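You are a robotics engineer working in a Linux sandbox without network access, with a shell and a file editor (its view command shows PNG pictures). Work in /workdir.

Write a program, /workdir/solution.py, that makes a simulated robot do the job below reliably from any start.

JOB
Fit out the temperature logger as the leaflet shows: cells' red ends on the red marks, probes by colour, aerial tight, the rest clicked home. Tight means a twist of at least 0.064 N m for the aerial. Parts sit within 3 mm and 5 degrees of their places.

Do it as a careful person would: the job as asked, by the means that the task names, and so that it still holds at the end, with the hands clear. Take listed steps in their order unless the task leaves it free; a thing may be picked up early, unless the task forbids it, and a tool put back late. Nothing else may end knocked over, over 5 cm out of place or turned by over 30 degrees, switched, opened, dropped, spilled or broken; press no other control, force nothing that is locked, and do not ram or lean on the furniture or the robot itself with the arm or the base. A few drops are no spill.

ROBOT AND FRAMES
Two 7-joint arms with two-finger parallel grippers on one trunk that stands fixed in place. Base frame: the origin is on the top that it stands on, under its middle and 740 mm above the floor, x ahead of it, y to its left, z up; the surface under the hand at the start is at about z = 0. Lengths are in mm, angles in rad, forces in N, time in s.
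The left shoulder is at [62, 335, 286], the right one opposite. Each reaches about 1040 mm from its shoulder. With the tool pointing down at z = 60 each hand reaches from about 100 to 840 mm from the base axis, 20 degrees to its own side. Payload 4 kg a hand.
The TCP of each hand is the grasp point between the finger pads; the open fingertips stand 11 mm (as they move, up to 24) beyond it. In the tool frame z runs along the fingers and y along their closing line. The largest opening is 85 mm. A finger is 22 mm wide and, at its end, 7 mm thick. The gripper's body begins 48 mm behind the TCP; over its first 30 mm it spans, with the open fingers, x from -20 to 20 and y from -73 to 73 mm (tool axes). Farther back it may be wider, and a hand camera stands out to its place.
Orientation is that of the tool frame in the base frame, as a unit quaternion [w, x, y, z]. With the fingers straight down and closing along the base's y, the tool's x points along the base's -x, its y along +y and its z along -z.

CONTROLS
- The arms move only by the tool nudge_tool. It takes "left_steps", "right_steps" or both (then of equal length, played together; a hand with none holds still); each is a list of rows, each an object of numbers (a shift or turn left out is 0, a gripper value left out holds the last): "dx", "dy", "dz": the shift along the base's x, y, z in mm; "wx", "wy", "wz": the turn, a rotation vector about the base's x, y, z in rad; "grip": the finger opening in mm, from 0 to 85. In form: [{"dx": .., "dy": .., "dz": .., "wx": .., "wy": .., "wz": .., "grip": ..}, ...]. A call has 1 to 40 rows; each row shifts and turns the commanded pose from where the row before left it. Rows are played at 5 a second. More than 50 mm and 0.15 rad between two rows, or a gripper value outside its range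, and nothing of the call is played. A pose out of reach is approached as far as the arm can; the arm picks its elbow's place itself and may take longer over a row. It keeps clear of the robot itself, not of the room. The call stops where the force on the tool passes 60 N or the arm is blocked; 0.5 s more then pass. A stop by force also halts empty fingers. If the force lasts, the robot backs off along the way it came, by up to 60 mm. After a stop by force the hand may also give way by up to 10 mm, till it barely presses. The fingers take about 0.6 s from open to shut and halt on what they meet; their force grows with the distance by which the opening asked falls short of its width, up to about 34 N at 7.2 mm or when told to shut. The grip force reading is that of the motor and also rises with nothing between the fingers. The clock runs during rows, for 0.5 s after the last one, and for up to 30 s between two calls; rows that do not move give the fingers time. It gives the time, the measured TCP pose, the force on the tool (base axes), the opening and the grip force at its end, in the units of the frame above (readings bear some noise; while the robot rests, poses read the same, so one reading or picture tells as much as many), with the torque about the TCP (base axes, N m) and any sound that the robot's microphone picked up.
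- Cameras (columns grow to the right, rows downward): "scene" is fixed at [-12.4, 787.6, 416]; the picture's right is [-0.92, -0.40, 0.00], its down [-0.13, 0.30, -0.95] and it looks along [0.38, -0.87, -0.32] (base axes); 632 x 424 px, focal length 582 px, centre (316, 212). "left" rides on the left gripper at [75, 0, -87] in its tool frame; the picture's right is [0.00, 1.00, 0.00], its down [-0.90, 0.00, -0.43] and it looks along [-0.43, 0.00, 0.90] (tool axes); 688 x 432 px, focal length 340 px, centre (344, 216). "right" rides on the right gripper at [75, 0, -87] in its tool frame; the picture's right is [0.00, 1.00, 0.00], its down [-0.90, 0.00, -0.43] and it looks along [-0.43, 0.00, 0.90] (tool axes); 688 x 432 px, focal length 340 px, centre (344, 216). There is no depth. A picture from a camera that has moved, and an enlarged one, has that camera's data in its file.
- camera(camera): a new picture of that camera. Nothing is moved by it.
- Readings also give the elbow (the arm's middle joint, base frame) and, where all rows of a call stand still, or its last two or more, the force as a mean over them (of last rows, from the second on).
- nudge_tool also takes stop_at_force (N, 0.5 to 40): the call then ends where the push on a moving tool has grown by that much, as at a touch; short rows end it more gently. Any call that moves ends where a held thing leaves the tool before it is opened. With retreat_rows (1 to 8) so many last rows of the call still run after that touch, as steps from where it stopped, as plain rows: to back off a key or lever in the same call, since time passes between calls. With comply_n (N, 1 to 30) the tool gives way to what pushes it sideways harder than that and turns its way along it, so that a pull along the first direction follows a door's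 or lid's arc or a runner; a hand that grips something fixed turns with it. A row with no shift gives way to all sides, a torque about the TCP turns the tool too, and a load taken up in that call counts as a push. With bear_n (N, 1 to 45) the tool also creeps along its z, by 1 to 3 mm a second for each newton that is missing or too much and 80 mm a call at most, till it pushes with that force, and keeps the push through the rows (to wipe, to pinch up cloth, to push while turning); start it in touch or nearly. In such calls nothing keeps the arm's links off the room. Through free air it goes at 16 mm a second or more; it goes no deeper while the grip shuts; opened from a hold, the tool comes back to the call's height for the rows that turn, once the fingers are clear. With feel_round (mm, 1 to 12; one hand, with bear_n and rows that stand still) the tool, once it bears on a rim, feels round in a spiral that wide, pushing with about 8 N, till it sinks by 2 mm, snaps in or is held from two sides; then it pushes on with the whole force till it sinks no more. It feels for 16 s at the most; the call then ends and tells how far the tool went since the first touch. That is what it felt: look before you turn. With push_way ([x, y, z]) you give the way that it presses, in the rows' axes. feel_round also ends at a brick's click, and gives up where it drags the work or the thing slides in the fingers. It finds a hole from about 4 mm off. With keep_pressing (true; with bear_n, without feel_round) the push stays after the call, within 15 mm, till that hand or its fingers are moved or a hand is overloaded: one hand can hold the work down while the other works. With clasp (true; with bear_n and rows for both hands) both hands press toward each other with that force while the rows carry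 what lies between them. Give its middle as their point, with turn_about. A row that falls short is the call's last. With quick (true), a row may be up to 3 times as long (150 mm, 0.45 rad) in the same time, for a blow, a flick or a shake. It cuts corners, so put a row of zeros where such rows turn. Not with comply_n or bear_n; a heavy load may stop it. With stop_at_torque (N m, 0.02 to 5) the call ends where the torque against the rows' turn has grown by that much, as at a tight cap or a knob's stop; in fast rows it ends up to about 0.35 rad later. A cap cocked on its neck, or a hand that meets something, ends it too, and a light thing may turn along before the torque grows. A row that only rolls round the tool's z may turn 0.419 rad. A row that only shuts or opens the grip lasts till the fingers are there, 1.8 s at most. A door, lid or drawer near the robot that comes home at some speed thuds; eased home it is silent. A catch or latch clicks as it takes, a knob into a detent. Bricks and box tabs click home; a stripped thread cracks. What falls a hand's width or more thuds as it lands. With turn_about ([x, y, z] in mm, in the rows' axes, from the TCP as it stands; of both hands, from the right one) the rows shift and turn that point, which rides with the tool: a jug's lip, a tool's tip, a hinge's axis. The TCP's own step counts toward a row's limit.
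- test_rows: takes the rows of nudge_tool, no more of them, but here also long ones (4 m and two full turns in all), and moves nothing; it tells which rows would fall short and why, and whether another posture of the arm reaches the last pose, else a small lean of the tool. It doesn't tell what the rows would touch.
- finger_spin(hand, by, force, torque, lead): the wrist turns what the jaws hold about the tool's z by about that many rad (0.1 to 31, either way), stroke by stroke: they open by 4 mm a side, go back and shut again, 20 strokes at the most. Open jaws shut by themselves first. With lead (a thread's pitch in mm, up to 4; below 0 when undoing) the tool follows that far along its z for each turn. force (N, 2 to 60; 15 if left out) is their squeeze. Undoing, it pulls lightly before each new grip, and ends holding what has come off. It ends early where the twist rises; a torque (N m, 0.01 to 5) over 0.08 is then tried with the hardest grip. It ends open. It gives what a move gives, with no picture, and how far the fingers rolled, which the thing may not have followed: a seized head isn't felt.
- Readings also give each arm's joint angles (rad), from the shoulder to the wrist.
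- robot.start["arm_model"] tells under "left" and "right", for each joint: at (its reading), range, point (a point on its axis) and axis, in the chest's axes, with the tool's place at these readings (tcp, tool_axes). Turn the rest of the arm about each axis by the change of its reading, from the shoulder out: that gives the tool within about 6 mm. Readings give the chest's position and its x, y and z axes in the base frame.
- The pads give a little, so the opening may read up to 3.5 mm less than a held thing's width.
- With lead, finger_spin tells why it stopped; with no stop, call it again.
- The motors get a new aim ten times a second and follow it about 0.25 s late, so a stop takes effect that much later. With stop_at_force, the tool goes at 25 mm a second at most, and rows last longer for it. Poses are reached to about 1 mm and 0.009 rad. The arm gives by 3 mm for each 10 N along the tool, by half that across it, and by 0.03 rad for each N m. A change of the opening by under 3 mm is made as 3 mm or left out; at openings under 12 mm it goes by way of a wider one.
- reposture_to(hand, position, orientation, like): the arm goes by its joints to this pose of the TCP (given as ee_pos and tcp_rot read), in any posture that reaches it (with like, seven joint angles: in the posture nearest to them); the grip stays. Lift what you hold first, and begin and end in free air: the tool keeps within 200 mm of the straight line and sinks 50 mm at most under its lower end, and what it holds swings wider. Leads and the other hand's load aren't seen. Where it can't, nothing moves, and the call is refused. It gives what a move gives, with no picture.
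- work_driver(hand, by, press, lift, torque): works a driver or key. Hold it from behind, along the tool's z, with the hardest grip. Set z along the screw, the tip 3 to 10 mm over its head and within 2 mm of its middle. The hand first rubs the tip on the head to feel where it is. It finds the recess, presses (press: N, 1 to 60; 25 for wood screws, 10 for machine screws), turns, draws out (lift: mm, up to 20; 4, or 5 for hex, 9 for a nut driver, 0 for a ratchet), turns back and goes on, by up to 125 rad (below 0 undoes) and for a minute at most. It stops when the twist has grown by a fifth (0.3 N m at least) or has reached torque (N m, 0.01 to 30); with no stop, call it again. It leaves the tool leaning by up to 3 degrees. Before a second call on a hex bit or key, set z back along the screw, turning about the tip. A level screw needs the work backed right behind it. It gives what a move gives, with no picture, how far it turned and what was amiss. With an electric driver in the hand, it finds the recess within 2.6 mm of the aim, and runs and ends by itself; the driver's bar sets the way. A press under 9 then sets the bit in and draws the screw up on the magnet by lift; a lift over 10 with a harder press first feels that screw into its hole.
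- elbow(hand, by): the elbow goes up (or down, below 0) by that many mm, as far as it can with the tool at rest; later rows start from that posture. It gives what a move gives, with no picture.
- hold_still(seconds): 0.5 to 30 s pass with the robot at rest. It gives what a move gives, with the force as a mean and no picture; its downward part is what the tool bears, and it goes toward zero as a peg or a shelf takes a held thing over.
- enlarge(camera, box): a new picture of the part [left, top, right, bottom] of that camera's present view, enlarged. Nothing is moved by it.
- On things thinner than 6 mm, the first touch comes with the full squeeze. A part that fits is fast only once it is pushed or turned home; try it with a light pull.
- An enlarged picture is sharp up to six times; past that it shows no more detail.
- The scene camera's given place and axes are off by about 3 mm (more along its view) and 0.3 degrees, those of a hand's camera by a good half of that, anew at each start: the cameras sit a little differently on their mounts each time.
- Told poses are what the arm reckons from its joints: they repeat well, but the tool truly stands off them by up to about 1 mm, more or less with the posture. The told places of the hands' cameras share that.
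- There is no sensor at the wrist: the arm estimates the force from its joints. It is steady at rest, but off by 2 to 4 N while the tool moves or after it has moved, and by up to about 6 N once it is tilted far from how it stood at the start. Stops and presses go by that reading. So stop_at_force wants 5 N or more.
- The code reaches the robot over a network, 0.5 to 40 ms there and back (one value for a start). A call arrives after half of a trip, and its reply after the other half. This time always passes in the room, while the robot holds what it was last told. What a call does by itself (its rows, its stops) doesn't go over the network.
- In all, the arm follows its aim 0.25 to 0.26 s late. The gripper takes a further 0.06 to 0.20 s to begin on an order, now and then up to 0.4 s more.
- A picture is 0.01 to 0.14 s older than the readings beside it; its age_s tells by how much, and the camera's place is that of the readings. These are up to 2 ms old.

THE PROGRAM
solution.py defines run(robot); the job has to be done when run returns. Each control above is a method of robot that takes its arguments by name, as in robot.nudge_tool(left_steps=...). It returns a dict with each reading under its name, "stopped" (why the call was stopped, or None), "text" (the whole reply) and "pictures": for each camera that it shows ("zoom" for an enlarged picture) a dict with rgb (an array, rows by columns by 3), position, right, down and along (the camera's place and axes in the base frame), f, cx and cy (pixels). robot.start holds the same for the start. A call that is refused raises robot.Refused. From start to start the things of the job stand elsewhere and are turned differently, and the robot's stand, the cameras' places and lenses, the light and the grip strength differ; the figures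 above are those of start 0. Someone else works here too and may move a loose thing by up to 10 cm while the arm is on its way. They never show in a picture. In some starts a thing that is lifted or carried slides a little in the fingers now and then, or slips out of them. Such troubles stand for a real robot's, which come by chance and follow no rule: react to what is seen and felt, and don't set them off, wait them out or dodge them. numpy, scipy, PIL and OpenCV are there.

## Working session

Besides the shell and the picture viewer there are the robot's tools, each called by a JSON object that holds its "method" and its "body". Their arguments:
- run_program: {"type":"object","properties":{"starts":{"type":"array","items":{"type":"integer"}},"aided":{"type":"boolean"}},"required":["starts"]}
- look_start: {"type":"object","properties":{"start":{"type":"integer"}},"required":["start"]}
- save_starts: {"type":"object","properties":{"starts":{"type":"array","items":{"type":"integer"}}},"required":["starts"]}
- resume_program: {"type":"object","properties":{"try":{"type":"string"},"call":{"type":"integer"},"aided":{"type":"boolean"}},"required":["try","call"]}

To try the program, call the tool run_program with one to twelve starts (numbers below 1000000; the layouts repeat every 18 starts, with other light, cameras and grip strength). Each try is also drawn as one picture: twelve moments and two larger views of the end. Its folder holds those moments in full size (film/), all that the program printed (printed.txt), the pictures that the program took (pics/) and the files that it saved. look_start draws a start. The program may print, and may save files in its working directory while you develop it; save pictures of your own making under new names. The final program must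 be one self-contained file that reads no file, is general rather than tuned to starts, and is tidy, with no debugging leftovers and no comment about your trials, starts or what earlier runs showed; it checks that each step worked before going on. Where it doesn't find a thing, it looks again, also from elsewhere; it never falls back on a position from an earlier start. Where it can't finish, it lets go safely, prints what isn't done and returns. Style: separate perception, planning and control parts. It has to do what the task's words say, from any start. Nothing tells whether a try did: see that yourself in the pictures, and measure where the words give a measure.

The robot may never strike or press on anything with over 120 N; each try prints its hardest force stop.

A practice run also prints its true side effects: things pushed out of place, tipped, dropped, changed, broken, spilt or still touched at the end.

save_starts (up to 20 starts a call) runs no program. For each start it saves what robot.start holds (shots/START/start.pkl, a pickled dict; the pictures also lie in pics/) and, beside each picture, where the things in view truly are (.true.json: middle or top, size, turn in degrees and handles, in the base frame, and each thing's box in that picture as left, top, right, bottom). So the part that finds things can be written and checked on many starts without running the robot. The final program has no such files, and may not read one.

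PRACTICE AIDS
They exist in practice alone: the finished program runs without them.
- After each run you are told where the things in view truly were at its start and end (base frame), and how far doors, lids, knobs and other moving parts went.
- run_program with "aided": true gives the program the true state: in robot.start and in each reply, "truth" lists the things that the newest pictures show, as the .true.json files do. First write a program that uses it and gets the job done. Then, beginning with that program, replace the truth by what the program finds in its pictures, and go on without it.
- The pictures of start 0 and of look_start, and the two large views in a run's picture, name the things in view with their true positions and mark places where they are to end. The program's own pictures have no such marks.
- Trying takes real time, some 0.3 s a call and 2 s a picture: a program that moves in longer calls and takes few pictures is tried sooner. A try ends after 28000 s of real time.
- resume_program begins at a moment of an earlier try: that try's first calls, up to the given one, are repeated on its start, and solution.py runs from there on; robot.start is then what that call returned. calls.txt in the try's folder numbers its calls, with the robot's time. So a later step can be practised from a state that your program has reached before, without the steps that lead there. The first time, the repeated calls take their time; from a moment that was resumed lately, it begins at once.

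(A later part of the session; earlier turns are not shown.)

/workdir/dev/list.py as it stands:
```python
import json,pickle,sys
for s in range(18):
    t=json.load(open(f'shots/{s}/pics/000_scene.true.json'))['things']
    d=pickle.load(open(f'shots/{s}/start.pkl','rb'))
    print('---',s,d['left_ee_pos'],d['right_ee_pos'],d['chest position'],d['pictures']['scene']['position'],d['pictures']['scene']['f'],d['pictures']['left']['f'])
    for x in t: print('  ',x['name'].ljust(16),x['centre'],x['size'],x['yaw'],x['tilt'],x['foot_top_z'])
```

View /workdir/start0/pics/000_scene.png

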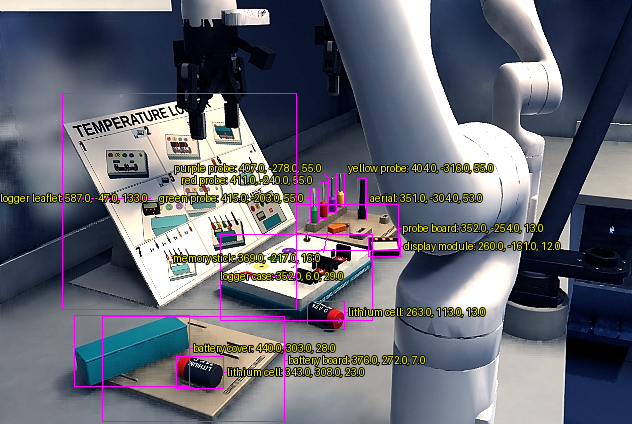

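```bash
cd /workdir && ls runs runs/012_start27 runs/012_start27/film shots/5 shots/5/pics; python dev/list.py
```

```text
runs:
002_start0
003_start0
005_start0
006_start0
007_start0
008_start0
009_start0
010_start19
010_start20
010_start21
010_start22
011_start18
011_start19
011_start20
011_start21
011_start22
011_start23
011_start24
011_start25
011_start26
012_start27
012_start28
012_start29
012_start30
012_start31
012_start32
012_start33
012_start34
012_start35

runs/012_start27:
calls.txt
data.pkl
film
film.png
pics
printed.txt
solution.py

runs/012_start27/film:
00_0s.png
01_20s.png
02_28s.png
03_49s.png
04_64s.png
05_78s.png
06_90s.png
07_104s.png
08_122s.png
09_142s.png
10_151s.png
11_169s.png

shots/5:
pics
start.pkl

shots/5/pics:
000_left.json
000_left.png
000_left.true.json
000_right.json
000_right.png
000_right.true.json
000_scene.json
000_scene.png
000_scene.true.json
--- 0 [455.1, 66.5, 260.1] [415.4, -350.2, 271.6] [-0.1, -0.0, 285.8] [-12.4 787.6 416. ] 582.5 340.4
   logger case      [352.0, 6.0, 29.0] [214.0, 154.0, 57.0] -100.0 0 [0.0, 57.0]
   lithium cell     [343.0, 308.0, 23.0] [50.0, 26.0, 26.0] -3.0 0 [10.0, 36.0]
   lithium cell     [263.0, 113.0, 13.0] [50.0, 26.0, 26.0] 163.0 12 [-2.0, 29.0]
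   battery cover    [440.0, 303.0, 28.0] [128.0, 42.0, 32.0] -118.0 4 [10.0, 45.0]
   display module   [260.0, -161.0, 12.0] [54.0, 34.0, 24.0] 24.0 29 [-7.0, 30.0]
   memory stick     [369.0, -217.0, 16.0] [19.0, 12.0, 45.0] 150.0 90 [10.0, 22.0]
   aerial           [351.0, -304.0, 53.0] [18.0, 18.0, 85.0] -96.0 0 [10.0, 95.0]
   red probe        [411.0, -240.0, 55.0] [16.0, 16.0, 86.0] -96.0 0 [12.0, 98.0]
   yellow probe     [404.0, -316.0, 55.0] [16.0, 16.0, 86.0] -96.0 0 [12.0, 98.0]
   green probe      [415.0, -203.0, 55.0] [16.0, 16.0, 86.0] -96.0 0 [12.0, 98.0]
   purple probe     [407.0, -278.0, 55.0] [16.0, 16.0, 86.0] -96.0 0 [12.0, 98.0]
   logger leaflet   [587.0, -47.0, 133.0] [420.0, 193.0, 265.0] -94.0 0 [0.0, 265.0]
   probe board      [352.0, -254.0, 13.0] [170.0, 170.0, 26.0] -96.0 0 [0.0, 26.0]
   battery board    [376.0, 272.0, 7.0] [160.0, 170.0, 14.0] -93.0 0 [0.0, 14.0]
--- 1 [434.9, 148.7, 314.8] [468.3, -276.6, 282.0] [-0.1, -0.0, 286.0] [ -68.8  -44.  1084.7] 548.4 340.4
   logger case      [172.0, 111.0, 29.0] [214.0, 154.0, 57.0] 69.0 0 [0.0, 57.0]
   lithium cell     [233.0, 525.0, 13.0] [50.0, 26.0, 26.0] -180.0 56 [-5.0, 31.0]
   lithium cell     [316.0, 365.0, 23.0] [50.0, 26.0, 26.0] 4.0 80 [8.0, 38.0]
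   battery cover    [337.0, 423.0, 27.0] [128.0, 42.0, 32.0] 143.0 4 [7.0, 47.0]
   display module   [235.0, -100.0, 22.0] [54.0, 34.0, 24.0] -54.0 29 [3.0, 40.0]
   memory stick     [333.0, -251.0, 6.0] [19.0, 12.0, 45.0] -113.0 90 [0.0, 12.0]
   aerial           [233.0, -191.0, 53.0] [18.0, 18.0, 85.0] -90.0 0 [10.0, 95.0]
   red probe        [287.0, -122.0, 55.0] [16.0, 16.0, 86.0] -90.0 0 [12.0, 98.0]
   yellow probe     [287.0, -198.0, 55.0] [16.0, 16.0, 86.0] -90.0 0 [12.0, 98.0]
   green probe      [287.0, -84.0, 55.0] [16.0, 16.0, 86.0] -90.0 0 [12.0, 98.0]
   purple probe     [287.0, -160.0, 55.0] [16.0, 16.0, 86.0] -90.0 0 [12.0, 98.0]
   logger leaflet   [510.0, 15.0, 133.0] [420.0, 193.0, 265.0] -92.0 0 [0.0, 265.0]
   probe board      [229.0, -141.0, 13.0] [170.0, 170.0, 26.0] -90.0 0 [0.0, 26.0]
   battery board    [278.0, 354.0, 7.0] [160.0, 170.0, 14.0] -81.0 0 [0.0, 14.0]
--- 2 [436.3, 145.6, 324.1] [463.6, -283.4, 291.2] [-0.0, -0.0, 285.9] [-336.2 -941.3  683.5] 582.5 340.4
   logger case      [213.0, 102.0, 29.0] [214.0, 154.0, 57.0] -156.0 0 [0.0, 57.0]
   lithium cell     [237.0, 416.0, 23.0] [50.0, 26.0, 26.0] 136.0 0 [10.0, 36.0]
   lithium cell     [196.0, 283.0, 23.0] [50.0, 26.0, 26.0] -85.0 0 [10.0, 36.0]
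   battery cover    [329.0, 416.0, 26.0] [128.0, 42.0, 32.0] 75.0 10 [0.0, 52.0]
   memory stick     [350.0, -185.0, 6.0] [19.0, 12.0, 45.0] -24.0 90 [0.0, 12.0]
   aerial           [241.0, -197.0, 53.0] [18.0, 18.0, 85.0] -98.0 0 [10.0, 95.0]
   red probe        [304.0, -136.0, 55.0] [16.0, 16.0, 86.0] -98.0 0 [12.0, 98.0]
   yellow probe     [293.0, -211.0, 55.0] [16.0, 16.0, 86.0] -98.0 0 [12.0, 98.0]
   green probe      [309.0, -98.0, 55.0] [16.0, 16.0, 86.0] -98.0 0 [12.0, 98.0]
   purple probe     [298.0, -173.0, 55.0] [16.0, 16.0, 86.0] -98.0 0 [12.0, 98.0]
   logger leaflet   [494.0, 194.0, 133.0] [420.0, 193.0, 265.0] -94.0 0 [0.0, 265.0]
   probe board      [244.0, -147.0, 13.0] [170.0, 170.0, 26.0] -98.0 0 [0.0, 26.0]
   battery board    [262.0, 342.0, 7.0] [160.0, 170.0, 14.0] -79.0 0 [0.0, 14.0]
--- 3 [540.9, 54.1, 290.9] [420.6, -343.9, 337.0] [-0.1, -0.0, 286.0] [ -55.5 1028.3  624.5] 582.5 340.4
   logger case      [278.0, 12.0, 29.0] [214.0, 154.0, 57.0] 100.0 0 [0.0, 57.0]
   lithium cell     [341.0, 291.0, 23.0] [50.0, 26.0, 26.0] -12.0 0 [10.0, 36.0]
   lithium cell     [317.0, 195.0, 23.0] [50.0, 26.0, 26.0] 0.0 11 [8.0, 38.0]
   battery cover    [413.0, 241.0, 26.0] [128.0, 42.0, 32.0] -102.0 0 [10.0, 42.0]
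   display module   [278.0, -184.0, 17.0] [54.0, 34.0, 24.0] 16.0 90 [0.0, 34.0]
   memory stick     [438.0, -170.0, 13.0] [19.0, 12.0, 45.0] 80.0 105 [0.0, 25.0]
   aerial           [373.0, -311.0, 53.0] [18.0, 18.0, 85.0] -78.0 0 [10.0, 95.0]
   red probe        [411.0, -232.0, 55.0] [16.0, 16.0, 86.0] -78.0 0 [12.0, 98.0]
   yellow probe     [427.0, -306.0, 55.0] [16.0, 16.0, 86.0] -78.0 0 [12.0, 98.0]
   green probe      [403.0, -195.0, 55.0] [16.0, 16.0, 86.0] -78.0 0 [12.0, 98.0]
   purple probe     [419.0, -269.0, 55.0] [16.0, 16.0, 86.0] -78.0 0 [12.0, 98.0]
   logger leaflet   [606.0, -29.0, 133.0] [420.0, 193.0, 265.0] -97.0 0 [0.0, 265.0]
   probe board      [359.0, -263.0, 13.0] [170.0, 170.0, 26.0] -78.0 0 [0.0, 26.0]
   battery board    [368.0, 250.0, 7.0] [160.0, 170.0, 14.0] -102.0 0 [0.0, 14.0]
--- 4 [459.6, 16.2, 361.5] [428.7, -422.5, 347.1] [-0.1, 0.2, 285.8] [ 151.1 -840.2  550.3] 582.5 340.4
   logger case      [307.0, -5.0, 29.0] [214.0, 154.0, 57.0] -151.0 0 [0.0, 57.0]
   lithium cell     [334.0, 390.0, 13.0] [50.0, 26.0, 26.0] -5.0 45 [-5.0, 31.0]
   lithium cell     [334.0, 296.0, 23.0] [50.0, 26.0, 26.0] -11.0 0 [10.0, 36.0]
   battery cover    [418.0, 302.0, 28.0] [128.0, 42.0, 32.0] 90.0 4 [10.0, 45.0]
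   display module   [354.0, -155.0, 17.0] [54.0, 34.0, 24.0] 175.0 90 [0.0, 34.0]
   memory stick     [280.0, -164.0, 6.0] [19.0, 12.0, 45.0] -33.0 90 [0.0, 12.0]
   aerial           [367.0, -322.0, 53.0] [18.0, 18.0, 85.0] -95.0 0 [10.0, 95.0]
   red probe        [426.0, -258.0, 55.0] [16.0, 16.0, 86.0] -95.0 0 [12.0, 98.0]
   yellow probe     [420.0, -333.0, 55.0] [16.0, 16.0, 86.0] -95.0 0 [12.0, 98.0]
   green probe      [430.0, -220.0, 55.0] [16.0, 16.0, 86.0] -95.0 0 [12.0, 98.0]
   purple probe     [423.0, -296.0, 55.0] [16.0, 16.0, 86.0] -95.0 0 [12.0, 98.0]
   logger leaflet   [595.0, 3.0, 133.0] [420.0, 193.0, 265.0] -85.0 0 [0.0, 265.0]
   probe board      [367.0, -272.0, 13.0] [170.0, 170.0, 26.0] -95.0 0 [0.0, 26.0]
--- 5 [459.6, 20.3, 361.5] [483.4, -391.0, 271.1] [0.1, -0.1, 285.9] [  66.1 -869.6  333.8] 582.5 340.4
   logger case      [302.0, 64.0, 29.0] [214.0, 154.0, 57.0] 96.0 0 [0.0, 57.0]
   lithium cell     [269.0, 347.0, 23.0] [50.0, 26.0, 26.0] 21.0 0 [10.0, 36.0]
   lithium cell     [312.0, 244.0, 23.0] [50.0, 26.0, 26.0] 159.0 0 [10.0, 36.0]
   battery cover    [367.0, 317.0, 28.0] [128.0, 42.0, 32.0] 94.0 4 [10.0, 45.0]
   display module   [225.0, -187.0, 22.0] [54.0, 34.0, 24.0] -84.0 0 [10.0, 34.0]
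   memory stick     [316.0, -219.0, 16.0] [19.0, 12.0, 45.0] 57.0 90 [10.0, 22.0]
   aerial           [303.0, -262.0, 53.0] [18.0, 18.0, 85.0] -87.0 0 [10.0, 95.0]
   red probe        [353.0, -190.0, 55.0] [16.0, 16.0, 86.0] -87.0 0 [12.0, 98.0]
   yellow probe     [358.0, -266.0, 55.0] [16.0, 16.0, 86.0] -87.0 0 [12.0, 98.0]
   green probe      [351.0, -152.0, 55.0] [16.0, 16.0, 86.0] -87.0 0 [12.0, 98.0]
   purple probe     [356.0, -228.0, 55.0] [16.0, 16.0, 86.0] -87.0 0 [12.0, 98.0]
   logger leaflet   [524.0, -25.0, 133.0] [420.0, 193.0, 265.0] -87.0 0 [0.0, 265.0]
   probe board      [297.0, -212.0, 13.0] [170.0, 170.0, 26.0] -87.0 0 [0.0, 26.0]
--- 6 [427.7, 169.6, 318.0] [466.7, -277.6, 282.6] [-0.1, -0.0, 285.9] [-172.5 1238.9  404. ] 582.5 340.4
   logger case      [366.0, 88.0, 29.0] [214.0, 154.0, 57.0] -72.0 0 [0.0, 57.0]
   lithium cell     [323.0, 399.0, 23.0] [50.0, 26.0, 26.0] -2.0 0 [10.0, 36.0]
   lithium cell     [281.0, 319.0, 23.0] [50.0, 26.0, 26.0] -65.0 0 [10.0, 36.0]
   battery cover    [456.0, 417.0, 21.0] [128.0, 42.0, 32.0] 124.0 15 [0.0, 41.0]
   display module   [355.0, -109.0, 22.0] [54.0, 34.0, 24.0] -114.0 29 [3.0, 40.0]
   memory stick     [259.0, -106.0, 6.0] [19.0, 12.0, 45.0] 159.0 90 [0.0, 12.0]
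   aerial           [349.0, -208.0, 53.0] [18.0, 18.0, 85.0] -98.0 0 [10.0, 95.0]
   red probe        [413.0, -147.0, 55.0] [16.0, 16.0, 86.0] -98.0 0 [12.0, 98.0]
   yellow probe     [402.0, -223.0, 55.0] [16.0, 16.0, 86.0] -98.0 0 [12.0, 98.0]
   green probe      [418.0, -110.0, 55.0] [16.0, 16.0, 86.0] -98.0 0 [12.0, 98.0]
   purple probe     [407.0, -185.0, 55.0] [16.0, 16.0, 86.0] -98.0 0 [12.0, 98.0]
   logger leaflet   [586.0, 80.0, 133.0] [420.0, 193.0, 265.0] -90.0 0 [0.0, 265.0]
   probe board      [353.0, -158.0, 13.0] [170.0, 170.0, 26.0] -98.0 0 [0.0, 26.0]
   battery board    [357.0, 362.0, 7.0] [160.0, 170.0, 14.0] -92.0 0 [0.0, 14.0]
--- 7 [459.4, 1.3, 361.7] [408.0, -409.2, 355.6] [-0.0, -0.1, 286.0] [  3.7 862.5 339.6] 582.5 340.4
   logger case      [336.0, -35.0, 29.0] [214.0, 154.0, 57.0] 58.0 0 [0.0, 57.0]
   lithium cell     [342.0, 395.0, 13.0] [50.0, 26.0, 26.0] -177.0 123 [-5.0, 31.0]
   lithium cell     [302.0, 180.0, 23.0] [50.0, 26.0, 26.0] -90.0 0 [10.0, 36.0]
   battery cover    [454.0, 272.0, 21.0] [128.0, 42.0, 32.0] -75.0 15 [0.0, 42.0]
   display module   [362.0, -310.0, 22.0] [54.0, 34.0, 24.0] -110.0 0 [10.0, 34.0]
   memory stick     [348.0, -229.0, 13.0] [19.0, 12.0, 45.0] -155.0 105 [0.0, 25.0]
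   aerial           [365.0, -376.0, 53.0] [18.0, 18.0, 85.0] -87.0 0 [10.0, 95.0]
   red probe        [415.0, -304.0, 55.0] [16.0, 16.0, 86.0] -87.0 0 [12.0, 98.0]
   yellow probe     [419.0, -380.0, 55.0] [16.0, 16.0, 86.0] -87.0 0 [12.0, 98.0]
   green probe      [413.0, -266.0, 55.0] [16.0, 16.0, 86.0] -87.0 0 [12.0, 98.0]
   purple probe     [417.0, -342.0, 55.0] [16.0, 16.0, 86.0] -87.0 0 [12.0, 98.0]
   logger leaflet   [588.0, -46.0, 133.0] [420.0, 193.0, 265.0] -89.0 0 [0.0, 265.0]
   probe board      [358.0, -326.0, 13.0] [170.0, 170.0, 26.0] -87.0 0 [0.0, 26.0]
   battery board    [364.0, 203.0, 7.0] [160.0, 170.0, 14.0] -89.0 0 [0.0, 14.0]
--- 8 [451.2, 90.0, 264.3] [469.1, -274.7, 323.0] [0.1, 0.0, 285.8] [-18.7 804.6 452.8] 582.5 340.4
   logger case      [338.0, 96.0, 29.0] [214.0, 154.0, 57.0] -158.0 0 [0.0, 57.0]
   lithium cell     [367.0, 357.0, 23.0] [50.0, 26.0, 26.0] 69.0 0 [10.0, 36.0]
   lithium cell     [261.0, 256.0, 13.0] [50.0, 26.0, 26.0] 131.0 86 [-1.0, 27.0]
   battery cover    [451.0, 297.0, 23.0] [128.0, 42.0, 32.0] 89.0 12 [0.0, 47.0]
   display module   [278.0, -134.0, 22.0] [54.0, 34.0, 24.0] -149.0 29 [3.0, 40.0]
   memory stick     [395.0, -263.0, 6.0] [19.0, 12.0, 45.0] 59.0 90 [0.0, 12.0]
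   aerial           [362.0, -205.0, 53.0] [18.0, 18.0, 85.0] -90.0 0 [10.0, 95.0]
   red probe        [416.0, -136.0, 55.0] [16.0, 16.0, 86.0] -90.0 0 [12.0, 98.0]
   yellow probe     [416.0, -212.0, 55.0] [16.0, 16.0, 86.0] -90.0 0 [12.0, 98.0]
   green probe      [416.0, -98.0, 55.0] [16.0, 16.0, 86.0] -90.0 0 [12.0, 98.0]
   purple probe     [416.0, -174.0, 55.0] [16.0, 16.0, 86.0] -90.0 0 [12.0, 98.0]
   logger leaflet   [613.0, 68.0, 133.0] [420.0, 193.0, 265.0] -96.0 0 [0.0, 265.0]
   probe board      [358.0, -155.0, 13.0] [170.0, 170.0, 26.0] -90.0 0 [0.0, 26.0]
   battery board    [370.0, 351.0, 7.0] [160.0, 170.0, 14.0] -92.0 0 [0.0, 14.0]
--- 9 [456.9, 50.3, 258.5] [436.2, -406.4, 352.0] [0.0, 0.2, 285.7] [  -75.  -1180.9   519.3] 582.5 340.4
   logger case      [299.0, 4.0, 29.0] [214.0, 154.0, 57.0] 162.0 0 [0.0, 57.0]
   lithium cell     [317.0, 276.0, 23.0] [50.0, 26.0, 26.0] -5.0 0 [10.0, 36.0]
   lithium cell     [267.0, 214.0, 23.0] [50.0, 26.0, 26.0] -67.0 0 [10.0, 36.0]
   battery cover    [392.0, 280.0, 26.0] [128.0, 42.0, 32.0] -108.0 0 [10.0, 42.0]
   display module   [255.0, -238.0, 17.0] [54.0, 34.0, 24.0] -90.0 90 [0.0, 34.0]
   memory stick     [452.0, -241.0, 6.0] [19.0, 12.0, 45.0] -4.0 90 [0.0, 12.0]
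   aerial           [361.0, -319.0, 53.0] [18.0, 18.0, 85.0] -89.0 0 [10.0, 95.0]
   red probe        [413.0, -249.0, 55.0] [16.0, 16.0, 86.0] -89.0 0 [12.0, 98.0]
   yellow probe     [415.0, -325.0, 55.0] [16.0, 16.0, 86.0] -89.0 0 [12.0, 98.0]
   green probe      [412.0, -211.0, 55.0] [16.0, 16.0, 86.0] -89.0 0 [12.0, 98.0]
   purple probe     [414.0, -287.0, 55.0] [16.0, 16.0, 86.0] -89.0 0 [12.0, 98.0]
   logger leaflet   [587.0, 116.0, 133.0] [420.0, 193.0, 265.0] -81.0 0 [0.0, 265.0]
   battery board    [349.0, 238.0, 7.0] [160.0, 170.0, 14.0] -95.0 0 [0.0, 14.0]
   probe board      [356.0, -269.0, 13.0] [170.0, 170.0, 26.0] -89.0 0 [0.0, 26.0]
--- 10 [424.8, 176.6, 359.2] [465.4, -280.6, 358.7] [0.0, 0.0, 285.8] [  50.3 -752.3  415.6] 582.5 340.4
   logger case      [301.0, 89.0, 29.0] [214.0, 154.0, 57.0] -79.0 0 [0.0, 57.0]
   lithium cell     [392.0, 478.0, 13.0] [50.0, 26.0, 26.0] -20.0 9 [-2.0, 28.0]
   lithium cell     [342.0, 271.0, 23.0] [50.0, 26.0, 26.0] 12.0 0 [10.0, 36.0]
   battery cover    [425.0, 382.0, 28.0] [128.0, 42.0, 32.0] -103.0 4 [10.0, 45.0]
   display module   [321.0, -151.0, 22.0] [54.0, 34.0, 24.0] 146.0 29 [3.0, 40.0]
   memory stick     [457.0, -183.0, 6.0] [19.0, 12.0, 45.0] 11.0 90 [0.0, 12.0]
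   aerial           [364.0, -198.0, 53.0] [18.0, 18.0, 85.0] -88.0 0 [10.0, 95.0]
   red probe        [416.0, -127.0, 55.0] [16.0, 16.0, 86.0] -88.0 0 [12.0, 98.0]
   yellow probe     [418.0, -203.0, 55.0] [16.0, 16.0, 86.0] -88.0 0 [12.0, 98.0]
   green probe      [414.0, -89.0, 55.0] [16.0, 16.0, 86.0] -88.0 0 [12.0, 98.0]
   purple probe     [417.0, -165.0, 55.0] [16.0, 16.0, 86.0] -88.0 0 [12.0, 98.0]
   logger leaflet   [582.0, 164.0, 133.0] [420.0, 193.0, 265.0] -87.0 0 [0.0, 265.0]
   probe board      [358.0, -148.0, 13.0] [170.0, 170.0, 26.0] -88.0 0 [0.0, 26.0]
   battery board    [365.0, 350.0, 7.0] [160.0, 170.0, 14.0] -89.0 0 [0.0, 14.0]
--- 11 [437.0, 143.9, 320.8] [423.1, -179.0, 307.6] [-0.1, 0.2, 285.8] [ -26.  1165.9  564.2] 582.5 340.4
   logger case      [322.0, 122.0, 29.0] [214.0, 154.0, 57.0] 141.0 0 [0.0, 57.0]
   lithium cell     [336.0, 421.0, 23.0] [50.0, 26.0, 26.0] 15.0 0 [10.0, 36.0]
   lithium cell     [335.0, 312.0, 23.0] [50.0, 26.0, 26.0] 179.0 0 [10.0, 36.0]
   battery cover    [446.0, 367.0, 26.0] [128.0, 42.0, 32.0] 166.0 0 [10.0, 42.0]
   display module   [351.0, -102.0, 22.0] [54.0, 34.0, 24.0] -70.0 29 [3.0, 40.0]
   memory stick     [389.0, -55.0, 9.0] [19.0, 12.0, 45.0] 13.0 72 [-3.0, 22.0]
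   aerial           [351.0, -214.0, 53.0] [18.0, 18.0, 85.0] -89.0 0 [10.0, 95.0]
   red probe        [404.0, -144.0, 55.0] [16.0, 16.0, 86.0] -89.0 0 [12.0, 98.0]
   yellow probe     [406.0, -220.0, 55.0] [16.0, 16.0, 86.0] -89.0 0 [12.0, 98.0]
   green probe      [403.0, -106.0, 55.0] [16.0, 16.0, 86.0] -89.0 0 [12.0, 98.0]
   purple probe     [405.0, -182.0, 55.0] [16.0, 16.0, 86.0] -89.0 0 [12.0, 98.0]
   logger leaflet   [607.0, 67.0, 133.0] [420.0, 193.0, 265.0] -94.0 0 [0.0, 265.0]
   probe board      [347.0, -164.0, 13.0] [170.0, 170.0, 26.0] -89.0 0 [0.0, 26.0]
   battery board    [370.0, 346.0, 7.0] [160.0, 170.0, 14.0] -91.0 0 [0.0, 14.0]
--- 12 [424.9, 175.2, 298.4] [382.5, -255.3, 356.3] [0.1, 0.1, 285.8] [ -621.8 -1135.2   826.1] 582.5 340.4
   logger case      [304.0, 76.0, 29.0] [214.0, 154.0, 57.0] -72.0 0 [0.0, 57.0]
   lithium cell     [282.0, 422.0, 23.0] [50.0, 26.0, 26.0] 131.0 0 [10.0, 36.0]
   lithium cell     [278.0, 358.0, 23.0] [50.0, 26.0, 26.0] -2.0 112 [6.0, 40.0]
   battery cover    [370.0, 395.0, 26.0] [128.0, 42.0, 32.0] -72.0 0 [10.0, 42.0]
   display module   [318.0, -100.0, 22.0] [54.0, 34.0, 24.0] 77.0 0 [10.0, 34.0]
   memory stick     [267.0, -274.0, 6.0] [19.0, 12.0, 45.0] 114.0 90 [0.0, 12.0]
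   aerial           [312.0, -205.0, 53.0] [18.0, 18.0, 85.0] -90.0 0 [10.0, 95.0]
   red probe        [366.0, -136.0, 55.0] [16.0, 16.0, 86.0] -90.0 0 [12.0, 98.0]
   yellow probe     [366.0, -212.0, 55.0] [16.0, 16.0, 86.0] -90.0 0 [12.0, 98.0]
   green probe      [366.0, -98.0, 55.0] [16.0, 16.0, 86.0] -90.0 0 [12.0, 98.0]
   purple probe     [366.0, -174.0, 55.0] [16.0, 16.0, 86.0] -90.0 0 [12.0, 98.0]
   logger leaflet   [538.0, 113.0, 133.0] [420.0, 193.0, 265.0] -89.0 0 [0.0, 265.0]
   battery board    [318.0, 349.0, 7.0] [160.0, 170.0, 14.0] -89.0 0 [0.0, 14.0]
   probe board      [308.0, -155.0, 13.0] [170.0, 170.0, 26.0] -90.0 0 [0.0, 26.0]
--- 13 [457.5, -51.3, 362.2] [448.8, -465.3, 316.7] [0.1, 0.2, 285.7] [-765.4 1314.4  791.7] 582.5 340.4
   logger case      [191.0, -31.0, 29.0] [214.0, 154.0, 57.0] 17.0 0 [0.0, 57.0]
   lithium cell     [231.0, 441.0, 13.0] [50.0, 26.0, 26.0] -166.0 180 [0.0, 26.0]
   lithium cell     [251.0, 168.0, 23.0] [50.0, 26.0, 26.0] -174.0 0 [10.0, 36.0]
   battery cover    [322.0, 233.0, 26.0] [128.0, 42.0, 32.0] -95.0 0 [10.0, 42.0]
   display module   [274.0, -197.0, 22.0] [54.0, 34.0, 24.0] -99.0 0 [10.0, 34.0]
   aerial           [285.0, -296.0, 53.0] [18.0, 18.0, 85.0] -84.0 0 [10.0, 95.0]
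   red probe        [331.0, -222.0, 55.0] [16.0, 16.0, 86.0] -84.0 0 [12.0, 98.0]
   yellow probe     [339.0, -298.0, 55.0] [16.0, 16.0, 86.0] -84.0 0 [12.0, 98.0]
   green probe      [327.0, -184.0, 55.0] [16.0, 16.0, 86.0] -84.0 0 [12.0, 98.0]
   purple probe     [335.0, -260.0, 55.0] [16.0, 16.0, 86.0] -84.0 0 [12.0, 98.0]
   logger leaflet   [522.0, 86.0, 133.0] [420.0, 193.0, 265.0] -87.0 0 [0.0, 265.0]
   probe board      [275.0, -247.0, 13.0] [170.0, 170.0, 26.0] -84.0 0 [0.0, 26.0]
--- 14 [459.2, 6.1, 361.5] [448.8, -480.2, 304.8] [0.1, 0.1, 285.8] [-501.8  786.7  649.9] 582.5 340.4
   logger case      [289.0, -28.0, 29.0] [214.0, 154.0, 57.0] -136.0 0 [0.0, 57.0]
   lithium cell     [277.0, 285.0, 23.0] [50.0, 26.0, 26.0] -2.0 0 [10.0, 36.0]
   battery cover    [401.0, 225.0, 22.0] [128.0, 42.0, 32.0] -95.0 15 [0.0, 45.0]
   display module   [222.0, -238.0, 22.0] [54.0, 34.0, 24.0] 128.0 29 [3.0, 40.0]
   memory stick     [407.0, -321.0, 10.0] [19.0, 12.0, 45.0] -87.0 90 [0.0, 19.0]
   aerial           [309.0, -312.0, 53.0] [18.0, 18.0, 85.0] -85.0 0 [10.0, 95.0]
   red probe        [357.0, -238.0, 55.0] [16.0, 16.0, 86.0] -85.0 0 [12.0, 98.0]
   yellow probe     [363.0, -314.0, 55.0] [16.0, 16.0, 86.0] -85.0 0 [12.0, 98.0]
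   green probe      [354.0, -201.0, 55.0] [16.0, 16.0, 86.0] -85.0 0 [12.0, 98.0]
   purple probe     [360.0, -276.0, 55.0] [16.0, 16.0, 86.0] -85.0 0 [12.0, 98.0]
   logger leaflet   [565.0, 0.0, 133.0] [420.0, 193.0, 265.0] -95.0 0 [0.0, 265.0]
   probe board      [301.0, -262.0, 13.0] [170.0, 170.0, 26.0] -85.0 0 [0.0, 26.0]
--- 15 [456.2, 57.3, 251.9] [449.1, -372.2, 287.8] [-0.1, 0.0, 285.8] [ 19.6 811.7 448.8] 582.5 340.4
   logger case      [249.0, 23.0, 29.0] [214.0, 154.0, 57.0] 150.0 0 [0.0, 57.0]
   lithium cell     [278.0, 340.0, 23.0] [50.0, 26.0, 26.0] 0.0 0 [10.0, 36.0]
   lithium cell     [249.0, 241.0, 23.0] [50.0, 26.0, 26.0] 160.0 0 [10.0, 36.0]
   battery cover    [335.0, 244.0, 28.0] [128.0, 42.0, 32.0] -113.0 4 [10.0, 45.0]
   display module   [299.0, -204.0, 22.0] [54.0, 34.0, 24.0] -125.0 29 [3.0, 40.0]
   memory stick     [283.0, -295.0, 16.0] [19.0, 12.0, 45.0] -78.0 90 [10.0, 22.0]
   aerial           [325.0, -262.0, 53.0] [18.0, 18.0, 85.0] -78.0 0 [10.0, 95.0]
   red probe        [364.0, -184.0, 55.0] [16.0, 16.0, 86.0] -78.0 0 [12.0, 98.0]
   yellow probe     [380.0, -258.0, 55.0] [16.0, 16.0, 86.0] -78.0 0 [12.0, 98.0]
   green probe      [357.0, -146.0, 55.0] [16.0, 16.0, 86.0] -78.0 0 [12.0, 98.0]
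   purple probe     [372.0, -221.0, 55.0] [16.0, 16.0, 86.0] -78.0 0 [12.0, 98.0]
   logger leaflet   [537.0, 151.0, 133.0] [420.0, 193.0, 265.0] -86.0 0 [0.0, 265.0]
   probe board      [311.0, -214.0, 13.0] [170.0, 170.0, 26.0] -78.0 0 [0.0, 26.0]
   battery board    [313.0, 305.0, 7.0] [160.0, 170.0, 14.0] -90.0 0 [0.0, 14.0]
--- 16 [436.0, 143.9, 261.7] [454.2, -298.4, 322.3] [0.1, 0.0, 286.0] [  17.2 -764.8  392.5] 582.5 340.4
   logger case      [284.0, 68.0, 29.0] [214.0, 154.0, 57.0] -78.0 0 [0.0, 57.0]
   lithium cell     [298.0, 401.0, 23.0] [50.0, 26.0, 26.0] -7.0 0 [10.0, 36.0]
   lithium cell     [339.0, 291.0, 23.0] [50.0, 26.0, 26.0] 83.0 0 [10.0, 36.0]
   battery cover    [365.0, 409.0, 28.0] [128.0, 42.0, 32.0] -92.0 4 [10.0, 45.0]
   display module   [333.0, -109.0, 22.0] [54.0, 34.0, 24.0] 94.0 0 [10.0, 34.0]
   memory stick     [275.0, -209.0, 35.0] [19.0, 12.0, 45.0] -95.0 0 [12.0, 57.0]
   aerial           [327.0, -214.0, 53.0] [18.0, 18.0, 85.0] -95.0 0 [10.0, 95.0]
   red probe        [387.0, -150.0, 55.0] [16.0, 16.0, 86.0] -95.0 0 [12.0, 98.0]
   yellow probe     [380.0, -226.0, 55.0] [16.0, 16.0, 86.0] -95.0 0 [12.0, 98.0]
   green probe      [390.0, -112.0, 55.0] [16.0, 16.0, 86.0] -95.0 0 [12.0, 98.0]
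   purple probe     [383.0, -188.0, 55.0] [16.0, 16.0, 86.0] -95.0 0 [12.0, 98.0]
   logger leaflet   [552.0, 42.0, 133.0] [420.0, 193.0, 265.0] -85.0 0 [0.0, 265.0]
   battery board    [328.0, 362.0, 7.0] [160.0, 170.0, 14.0] -97.0 0 [0.0, 14.0]
   probe board      [327.0, -164.0, 13.0] [170.0, 170.0, 26.0] -95.0 0 [0.0, 26.0]
--- 17 [436.6, 143.9, 309.0] [519.3, -353.1, 307.8] [-0.0, 0.0, 285.7] [ 96.5 986.6 364.8] 582.5 340.4
   logger case      [271.0, 109.0, 29.0] [214.0, 154.0, 57.0] 22.0 0 [0.0, 57.0]
   lithium cell     [344.0, 391.0, 23.0] [50.0, 26.0, 26.0] -2.0 0 [10.0, 36.0]
   lithium cell     [378.0, 237.0, 13.0] [50.0, 26.0, 26.0] -128.0 151 [-4.0, 31.0]
   battery cover    [447.0, 422.0, 27.0] [128.0, 42.0, 32.0] 122.0 4 [8.0, 47.0]
   display module   [254.0, -124.0, 12.0] [54.0, 34.0, 24.0] 51.0 29 [-7.0, 30.0]
   memory stick     [354.0, -188.0, 16.0] [19.0, 12.0, 45.0] 107.0 90 [10.0, 22.0]
   aerial           [381.0, -221.0, 53.0] [18.0, 18.0, 85.0] -84.0 0 [10.0, 95.0]
   red probe        [428.0, -147.0, 55.0] [16.0, 16.0, 86.0] -84.0 0 [12.0, 98.0]
   yellow probe     [436.0, -223.0, 55.0] [16.0, 16.0, 86.0] -84.0 0 [12.0, 98.0]
   green probe      [425.0, -110.0, 55.0] [16.0, 16.0, 86.0] -84.0 0 [12.0, 98.0]
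   purple probe     [432.0, -185.0, 55.0] [16.0, 16.0, 86.0] -84.0 0 [12.0, 98.0]
   logger leaflet   [620.0, 95.0, 133.0] [420.0, 193.0, 265.0] -91.0 0 [0.0, 265.0]
   battery board    [378.0, 355.0, 7.0] [160.0, 170.0, 14.0] -92.0 0 [0.0, 14.0]
   probe board      [372.0, -172.0, 13.0] [170.0, 170.0, 26.0] -84.0 0 [0.0, 26.0]
```

```bash
cd /workdir && ls view runs/009_start0 | head -120; cat runs/009_start0/printed.txt | cut -c1-220 | tail -70
```

```text
runs/009_start0:
aer_a.pkl
aer_a.png
aer_b.pkl
aer_b.png
aer_d.pkl
aer_d.png
aer_h.pkl
aer_h.png
calls.txt
cell_d0.pkl
cell_d0.png
cell_d1.pkl
cell_d1.png
cell_h0.pkl
cell_h0.png
cell_h1.pkl
cell_h1.png
cell_s.pkl
cell_s.png
cell_w0.pkl
cell_w0.png
cell_w1.pkl
cell_w1.png
cover_d.pkl
cover_d.png
cover_h.pkl
cover_h.png
cover_s.pkl
cover_s.png
cover_u.pkl
cover_u.png
disp_a.pkl
disp_a.png
disp_b.pkl
disp_b.png
disp_d.pkl
disp_d.png
disp_h.pkl
disp_h.png
film
film.png
pics
printed.txt
probe_a.pkl
probe_a.png
probe_b.pkl
probe_b.png
probe_d.pkl
probe_d.png
probe_h.pkl
probe_h.png
solution.py
stick_a.pkl
stick_a.png
stick_d.pkl
stick_d.png
stick_h.pkl
stick_h.png
stick_l.pkl
stick_l.png
stick_w.pkl
stick_w.png

view:
a.png
a_aerial.png
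a_battery_cover.png
a_display_module.png
a_green_probe.png
a_lithium_cell.png
a_lithium_cell2.png
a_memory_stick.png
a_purple_probe.png
b.png
c18.png
c19.png
c20.png
c21.png
c22.png
c23.png
c24.png
c25.png
c26.png
g1.png
g2.png
leaf.png
s18.png
s19.png
s20.png
s21.png
s22.png
s23.png
s24.png
s25.png
s26.png
s27.png
s28.png
s29.png
s30.png
s31.png
s32.png
s33.png
s34.png
s35.png
sc0.png
sc1.png
   EXTRA {'stops so far': '4, the hardest at 76 N'}
   EXTRA {'stops so far': '4, the hardest at 76 N'}
   EXTRA {'stops so far': '4, the hardest at 76 N'}
   EXTRA {'stops so far': '4, the hardest at 76 N'}
   EXTRA {'stops so far': '4, the hardest at 76 N'}
   EXTRA {'stops so far': '4, the hardest at 76 N'}
   EXTRA {'stops so far': '4, the hardest at 76 N'}
  grip 0 15.9 34.0
   EXTRA {'stops so far': '4, the hardest at 76 N'}
  lift [ 406.6 -277.9  166.4] F [0.8, 1.1, -0.2] T [-0.12, 0.21, -0.07] t 496.6 
   EXTRA {'stops so far': '4, the hardest at 76 N'}
   EXTRA {'stops so far': '4, the hardest at 76 N'}
   EXTRA {'stops so far': '4, the hardest at 76 N'}
   EXTRA {'stops so far': '4, the hardest at 76 N'}
   EXTRA {'stops so far': '4, the hardest at 76 N'}
   EXTRA {'stops so far': '4, the hardest at 76 N'}
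   EXTRA {'stops so far': '4, the hardest at 76 N'}
   EXTRA {'heard': 'thud', 'stops so far': '4, the hardest at 76 N'}
  SHORT right [379.9 -40.9 206.4] [386.98 -30.38 200.  ] 0.2508086204851545 stopped in row 13 (right hand): the held thing left the tool; the commanded pose is now the measured one [0.553, 0.41, -0.25, 1.698, 0.112, 1.05
   EXTRA {'stops so far': '4, the hardest at 76 N'}
   EXTRA {'stops so far': '4, the hardest at 76 N'}
   EXTRA {'stops so far': '4, the hardest at 76 N'}
   EXTRA {'stops so far': '4, the hardest at 76 N'}
   EXTRA {'stops so far': '4, the hardest at 76 N'}
   EXTRA {'stops so far': '4, the hardest at 76 N'}
   EXTRA {'stops so far': '4, the hardest at 76 N'}
goal [386.98 -30.38  66.2 ]
   EXTRA {'stops so far': '4, the hardest at 76 N'}
  touch [387.9 -30.2  68.8] F [0.2, 1.2, 2.1] T [-0.17, 0.01, -0.08] t 517.5 stopped in row 16 (right hand): the forc
   EXTRA {'stops so far': '4, the hardest at 76 N'}
  push0 [388.5 -29.9  68.8] F [0.7, 0.6, 4.6] T [-0.09, 0.11, -0.01] t 518.6 
   EXTRA {'stops so far': '4, the hardest at 76 N'}
  push1 [388.8 -29.9  68.7] F [0.9, 0.4, 6.4] T [-0.06, 0.07, -0.02] t 519.8 
   EXTRA {'stops so far': '4, the hardest at 76 N'}
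  push2 [389.1 -30.1  68. ] F [1.4, -0.7, 8.7] T [-0.08, 0.06, -0.06] t 520.9 
   EXTRA {'stops so far': '4, the hardest at 76 N'}
  push3 [389.8 -30.1  68.2] F [1.7, -1.1, 10.2] T [-0.12, -0.04, 0.0] t 522.0 
   EXTRA {'stops so far': '4, the hardest at 76 N'}
  push4 [391.8 -30.3  67.5] F [3.3, -1.6, 12.2] T [-0.05, -0.08, 0.03] t 523.2 
   EXTRA {'stops so far': '4, the hardest at 76 N'}
  push5 [392.1 -30.3  67.3] F [3.8, -1.9, 13.2] T [0.03, -0.1, 0.01] t 524.3 
   EXTRA {'stops so far': '4, the hardest at 76 N'}
  push6 [392.2 -30.3  67.2] F [2.8, -2.5, 15.8] T [0.04, -0.05, 0.03] t 525.4 
   EXTRA {'stops so far': '4, the hardest at 76 N'}
  push7 [394.8 -29.6  65.3] F [7.0, -1.4, 15.4] T [-0.01, -0.01, -0.13] t 526.6 
   EXTRA {'stops so far': '4, the hardest at 76 N'}
  push8 [394.9 -29.5  65.1] F [6.3, -1.2, 16.3] T [0.0, 0.01, -0.12] t 527.7 
   EXTRA {'stops so far': '4, the hardest at 76 N'}
  push9 [396.1 -29.2  63.9] F [8.2, -0.5, 15.9] T [0.04, -0.16, -0.09] t 528.8 
   EXTRA {'stops so far': '4, the hardest at 76 N'}
  push10 [392.2 -29.5  59.4] F [3.6, 0.3, 12.4] T [-0.09, -0.19, -0.16] t 530.0 
   EXTRA {'stops so far': '4, the hardest at 76 N'}
  push11 [392.1 -29.6  59.4] F [4.2, 0.3, 14.8] T [-0.11, -0.22, -0.13] t 531.1 
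   EXTRA {'stops so far': '4, the hardest at 76 N'}
  push12 [392.1 -29.5  59.4] F [4.0, -0.2, 16.8] T [-0.12, -0.18, -0.14] t 532.2 
   EXTRA {'stops so far': '4, the hardest at 76 N'}
  push13 [392.1 -29.5  59.4] F [3.0, -0.9, 21.2] T [-0.18, -0.16, -0.13] t 533.4 
   EXTRA {'stops so far': '4, the hardest at 76 N'}
  push14 [392.1 -29.5  59.4] F [2.5, -1.4, 23.2] T [-0.19, -0.14, -0.13] t 534.5 
   EXTRA {'stops so far': '4, the hardest at 76 N'}
  push15 [392.1 -29.5  59.4] F [2.0, -1.9, 25.1] T [-0.18, -0.12, -0.14] t 535.6 
   EXTRA {'stops so far': '4, the hardest at 76 N'}
  relax [392.1 -29.5  59.4] F [5.4, 1.3, 10.6] T [-0.1, -0.23, -0.12] t 536.6 
   EXTRA {'stops so far': '4, the hardest at 76 N'}
   EXTRA {'stops so far': '4, the hardest at 76 N'}
  grip 24 24.1 0.0
   EXTRA {'stops so far': '4, the hardest at 76 N'}
  SHORT right [382.3 -32.  160.4] [386.98 -30.38 166.2 ] 0.006601244277929698 None [0.609, 0.483, -0.194, 1.745, 0.112, 0.93, 0.545]
   EXTRA {'stops so far': '4, the hardest at 76 N'}
[([365.0, 5.0, 49.0], 156.0, 79)] [386.98 -30.38  65.2 ]
```

View /workdir/runs/009_start0/film.png

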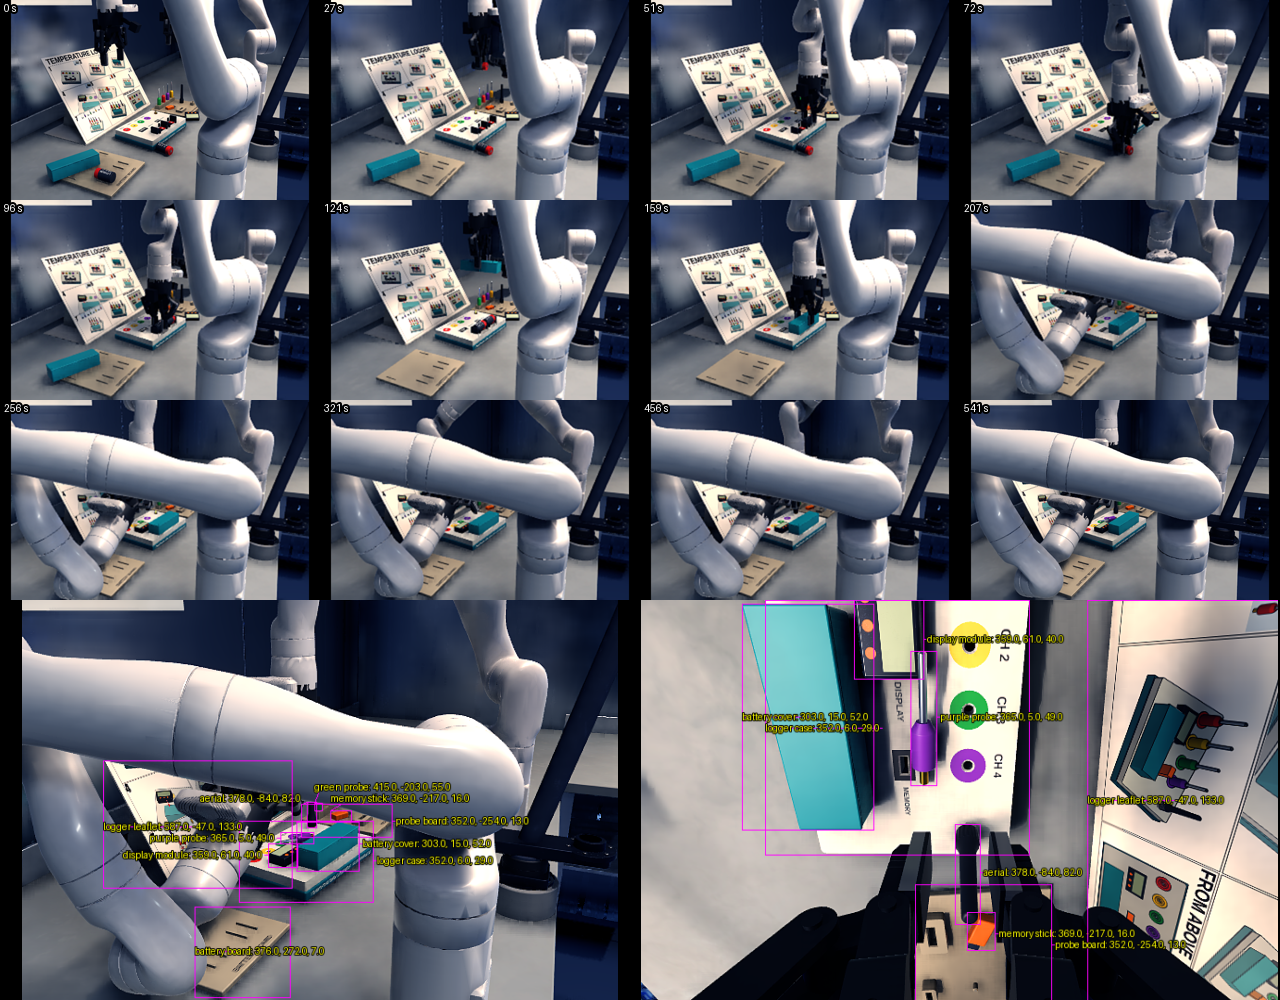

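```bash
cd /workdir && grep -n "test_rows" -r dev/*.py runs/*/calls.txt | head; grep -v "stops so far': '[0-9], the hardest at [0-9]* N'}$" runs/009_start0/printed.txt | cut -c1-200 | head -120 | grep -v "^  push[0-9]* " ; grep -n "heard" runs/009_start0/printed.txt | cut -c1-160; sed -n 1,12p runs/009_start0/calls.txt | cut -c1-200
```

```text
dev/e3.py:21:    print(robot.test_rows(left_steps=[dict(dx=-100,dy=0,dz=-100),dict(wz=-2.0),dict(wz=2.0),dict(wz=3.0),dict(dx=700)]))
dev/e4.py:8:    print(robot.test_rows(right_steps=b.rows('right',p,R,1000,1.5))['text'])
runs/005_start0/calls.txt:76:76 75.3 s test_rows
runs/006_start0/calls.txt:24:24 19.1 s test_rows
runs/007_start0/calls.txt:2:2 1.4 s test_rows
  grip 0 25.5 34.0
goal [297.64 -12.99  65.9 ]
  touch [298.2 -13.6  73.8] F [-1.2, 1.1, -1.1] T [-0.15, -0.29, 0.16] t 39.6 stopped in row 14 (left hand): the force
   EXTRA {'heard': 'snap'}
  relax [298.3 -14.   64.6] F [-0.6, 0.7, 8.3] T [0.03, 0.04, 0.21] t 57.5 
  grip 36 36.3 0.1
  SHORT left [296.7 -12.4 142. ] [297.64 -12.99 145.9 ] 0.0023386285794907975 None [0.887, 0.459, -0.103, 1.855, 0.058, 0.831, 0.73]
[([299.0, -13.0, 49.0], -100.0, 0), ([263.0, 113.0, 13.0], 163.0, 12)] [297.64 -12.99  49.2 ]
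  grip 0 25.9 34.0
goal [307.61  43.13  65.9 ]
  touch [308.4  44.3  73.8] F [0.2, 3.0, -2.0] T [0.02, -0.27, 0.05] t 84.8 stopped in row 13 (left hand): the force
   EXTRA {'heard': 'snap'}
  relax [308.4  43.6  61.7] F [0.2, 3.1, 6.7] T [0.0, -0.09, 0.04] t 105.0 
  grip 36 36.3 0.0
  SHORT left [307.1  43.2 143.1] [307.61  43.13 145.9 ] 0.005676553176360115 None [0.74, 0.393, -0.154, 1.97, 0.082, 0.787, 0.81]
[([299.0, -13.0, 49.0], -100.0, 0), ([309.0, 43.0, 49.0], -100.0, 22)] [307.61  43.13  49.2 ]
  grip 0 42.9 34.0
goal [302.63  15.07  68.4 ]
  touch [303.6  15.1  70.3] F [-1.0, 0.8, -0.8] T [-0.02, -0.16, 0.02] t 158.6 stopped in row 20 (left hand): the force
   EXTRA {'heard': 'snap'}
  relax [303.4  15.4  68.5] F [-1.5, 2.4, 7.6] T [0.08, 0.01, -0.06] t 170.9 
  grip 56 57.0 0.1
  SHORT left [301.9  14.1 144.6] [302.63  15.07 148.4 ] 0.004750723571893832 None [0.679, 0.442, -0.323, 1.906, 0.19, 0.822, 0.644]
[([304.0, 15.0, 52.0], -100.0, 0)] [302.63  15.07  52.2 ]
ease 0.5939525321052129 0.5999995834936179
  grip 0 54.0 33.6
  SHORT right [355.4  57.1 171.8] [357.53  61.18 170.  ] 0.026161759246822663 None [0.843, 0.538, -0.112, 1.599, 0.066, 0.984, -1.14]
  SHORT right [361.5  58.7 147.3] [357.53  61.18  97.74] 0.06472077519391677 stopped in row 2 (right hand): the force on the tool passed its limit at 60 N (the readings are from after the stop); the c
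goal [357.53  61.18  57.74]
  touch [358.1  61.8  70.6] F [1.2, 0.9, 0.8] T [0.03, -0.06, 0.01] t 234.5 stopped in row 6 (right hand): the force
  relax [358.4  61.3  63.7] F [2.0, -0.4, 12.8] T [-0.34, 0.16, 0.0] t 251.3 
  grip 64 64.0 0.0
  SHORT right [355.1  58.2 126.7] [357.53  61.18 137.74] 0.01903607710169001 None [0.866, 0.623, -0.087, 1.606, 0.068, 0.934, -1.152]
[([359.0, 61.0, 40.0], -100.0, 0)] [357.53  61.18  38.2 ]
  SHORT right [349.9  49.5 147. ] [355.3  58.2 190. ] 0.13699629177593375 stopped in row 2 (right hand): the arm was blocked (hand on the other arm); the commanded pose is now the measured one [0.894,
  SHORT right [ 374.9 -209.8   53.1] [ 372.25 -211.37   40.57] 0.043959991678303785 None [0.632, 0.522, 0.326, 2.248, -0.368, 0.382, -2.101]
  SHORT right [ 376.2 -208.8   52.8] [ 372.25 -211.37   35.57] 0.06536544472537466 stopped in row 1 (right hand): the force on the tool passed its limit at 76 N (the readings are from after the stop);
  SHORT right [ 378.9 -208.1   53.3] [ 372.25 -211.37   35.57] 0.04745740760182781 None [0.609, 0.522, 0.312, 2.243, -0.389, 0.379, -2.072]
  SHORT right [ 379.7 -208.6   53.5] [ 372.25 -211.37   35.57] 0.06534214891503029 stopped in row 1 (right hand): the force on the tool passed its limit at 68 N (the readings are from after the stop);
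  SHORT right [ 380.7 -207.    52.9] [ 372.25 -211.37   35.57] 0.048817605968656926 None [0.628, 0.529, 0.328, 2.234, -0.391, 0.384, -2.079]
  grip 0 0.0 25.2
  SHORT right [ 359.7 -215.5  102.5] [ 372.25 -211.37  125.57] 0.07414866953643963 None [0.635, 0.419, 0.398, 2.157, -0.297, 0.686, -2.121]
  put [ 379.1 -513.5   23.7] F [1.5, 1.2, 1.7] T [-0.25, 0.27, -0.02] t 294.4 stopped in row 17 (right hand): the forc
[ 378.87 -513.6    25.57]
  grip 30 30.0 0.0
[([369.0, -217.0, 16.0], 150.0, 90)]
ease 0.5848195641900756 0.5960582409264302
  grip 0 0.0 27.7
goal [360.4  -25.66  68.61]
  touch [361.  -25.5  61.8] F [0.2, 0.1, 2.3] T [-0.02, -0.16, 0.11] t 326.5 stopped in row 19 (right hand): the forc
  relax [360.9 -25.4  61.8] F [-1.2, -1.7, 11.1] T [-0.03, -0.03, 0.09] t 336.5 
  grip 30 30.0 0.0
  SHORT right [393.8 -32.2 114.1] [394.28 -31.67 117.76] 0.005117139514585438 None [0.709, 0.895, 0.435, 1.358, -0.618, 1.55, -0.302]
[([369.0, -217.0, 16.0], 150.0, 90)] [342.67 -22.51  46.7 ]
  grip 0 14.8 34.1
goal [377.54 -83.54  79.7 ]
10:   EXTRA {'heard': 'snap'}
34:   EXTRA {'heard': 'snap'}
57:   EXTRA {'heard': 'snap'}
97:   EXTRA {'heard': 'snap', 'stops so far': '1, the hardest at 60 N'}
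282:   EXTRA {'heard': 'thud', 'stops so far': '4, the hardest at 76 N'}
1 0.8 s nudge_tool
2 6.9 s nudge_tool
3 7.8 s nudge_tool
4 13.2 s nudge_tool
5 14.1 s nudge_tool
6 15.1 s nudge_tool
7 15.8 s nudge_tool
8 16.6 s nudge_tool
9 17.3 s nudge_tool
10 18.0 s nudge_tool
11 18.9 s nudge_tool
12 19.7 s nudge_tool
```

```bash
cd /workdir && grep -n -i -B1 -A6 "test\b\|short" runs/00[2-8]_start0/printed.txt | cut -c1-330 | head -50; ls runs/012_start27/pics | head -5
```

```text
runs/005_start0/printed.txt-51-move right [ 380 -330  300] err [ 0.4 -0.8 -0.6] [ 0.004  0.002 -0.01 ] F [0.8, 2.1, -0.7] t 75.2
runs/005_start0/printed.txt:52:{'stopped': None, 'text': 'left hand would fall short: row 2, 5 (row 2: joint 6, 7 at its end (1 is at the shoulder); short by 1.0 mm and 0.122 rad; no clear posture reaches the last pose from here)', 'left hand would fall short': 'row 2, 5 (row 2: joint 6, 7 at its end (1 is at the shoulder); shor
000_left.json
000_left.png
000_right.json
000_right.png
000_scene.json
```

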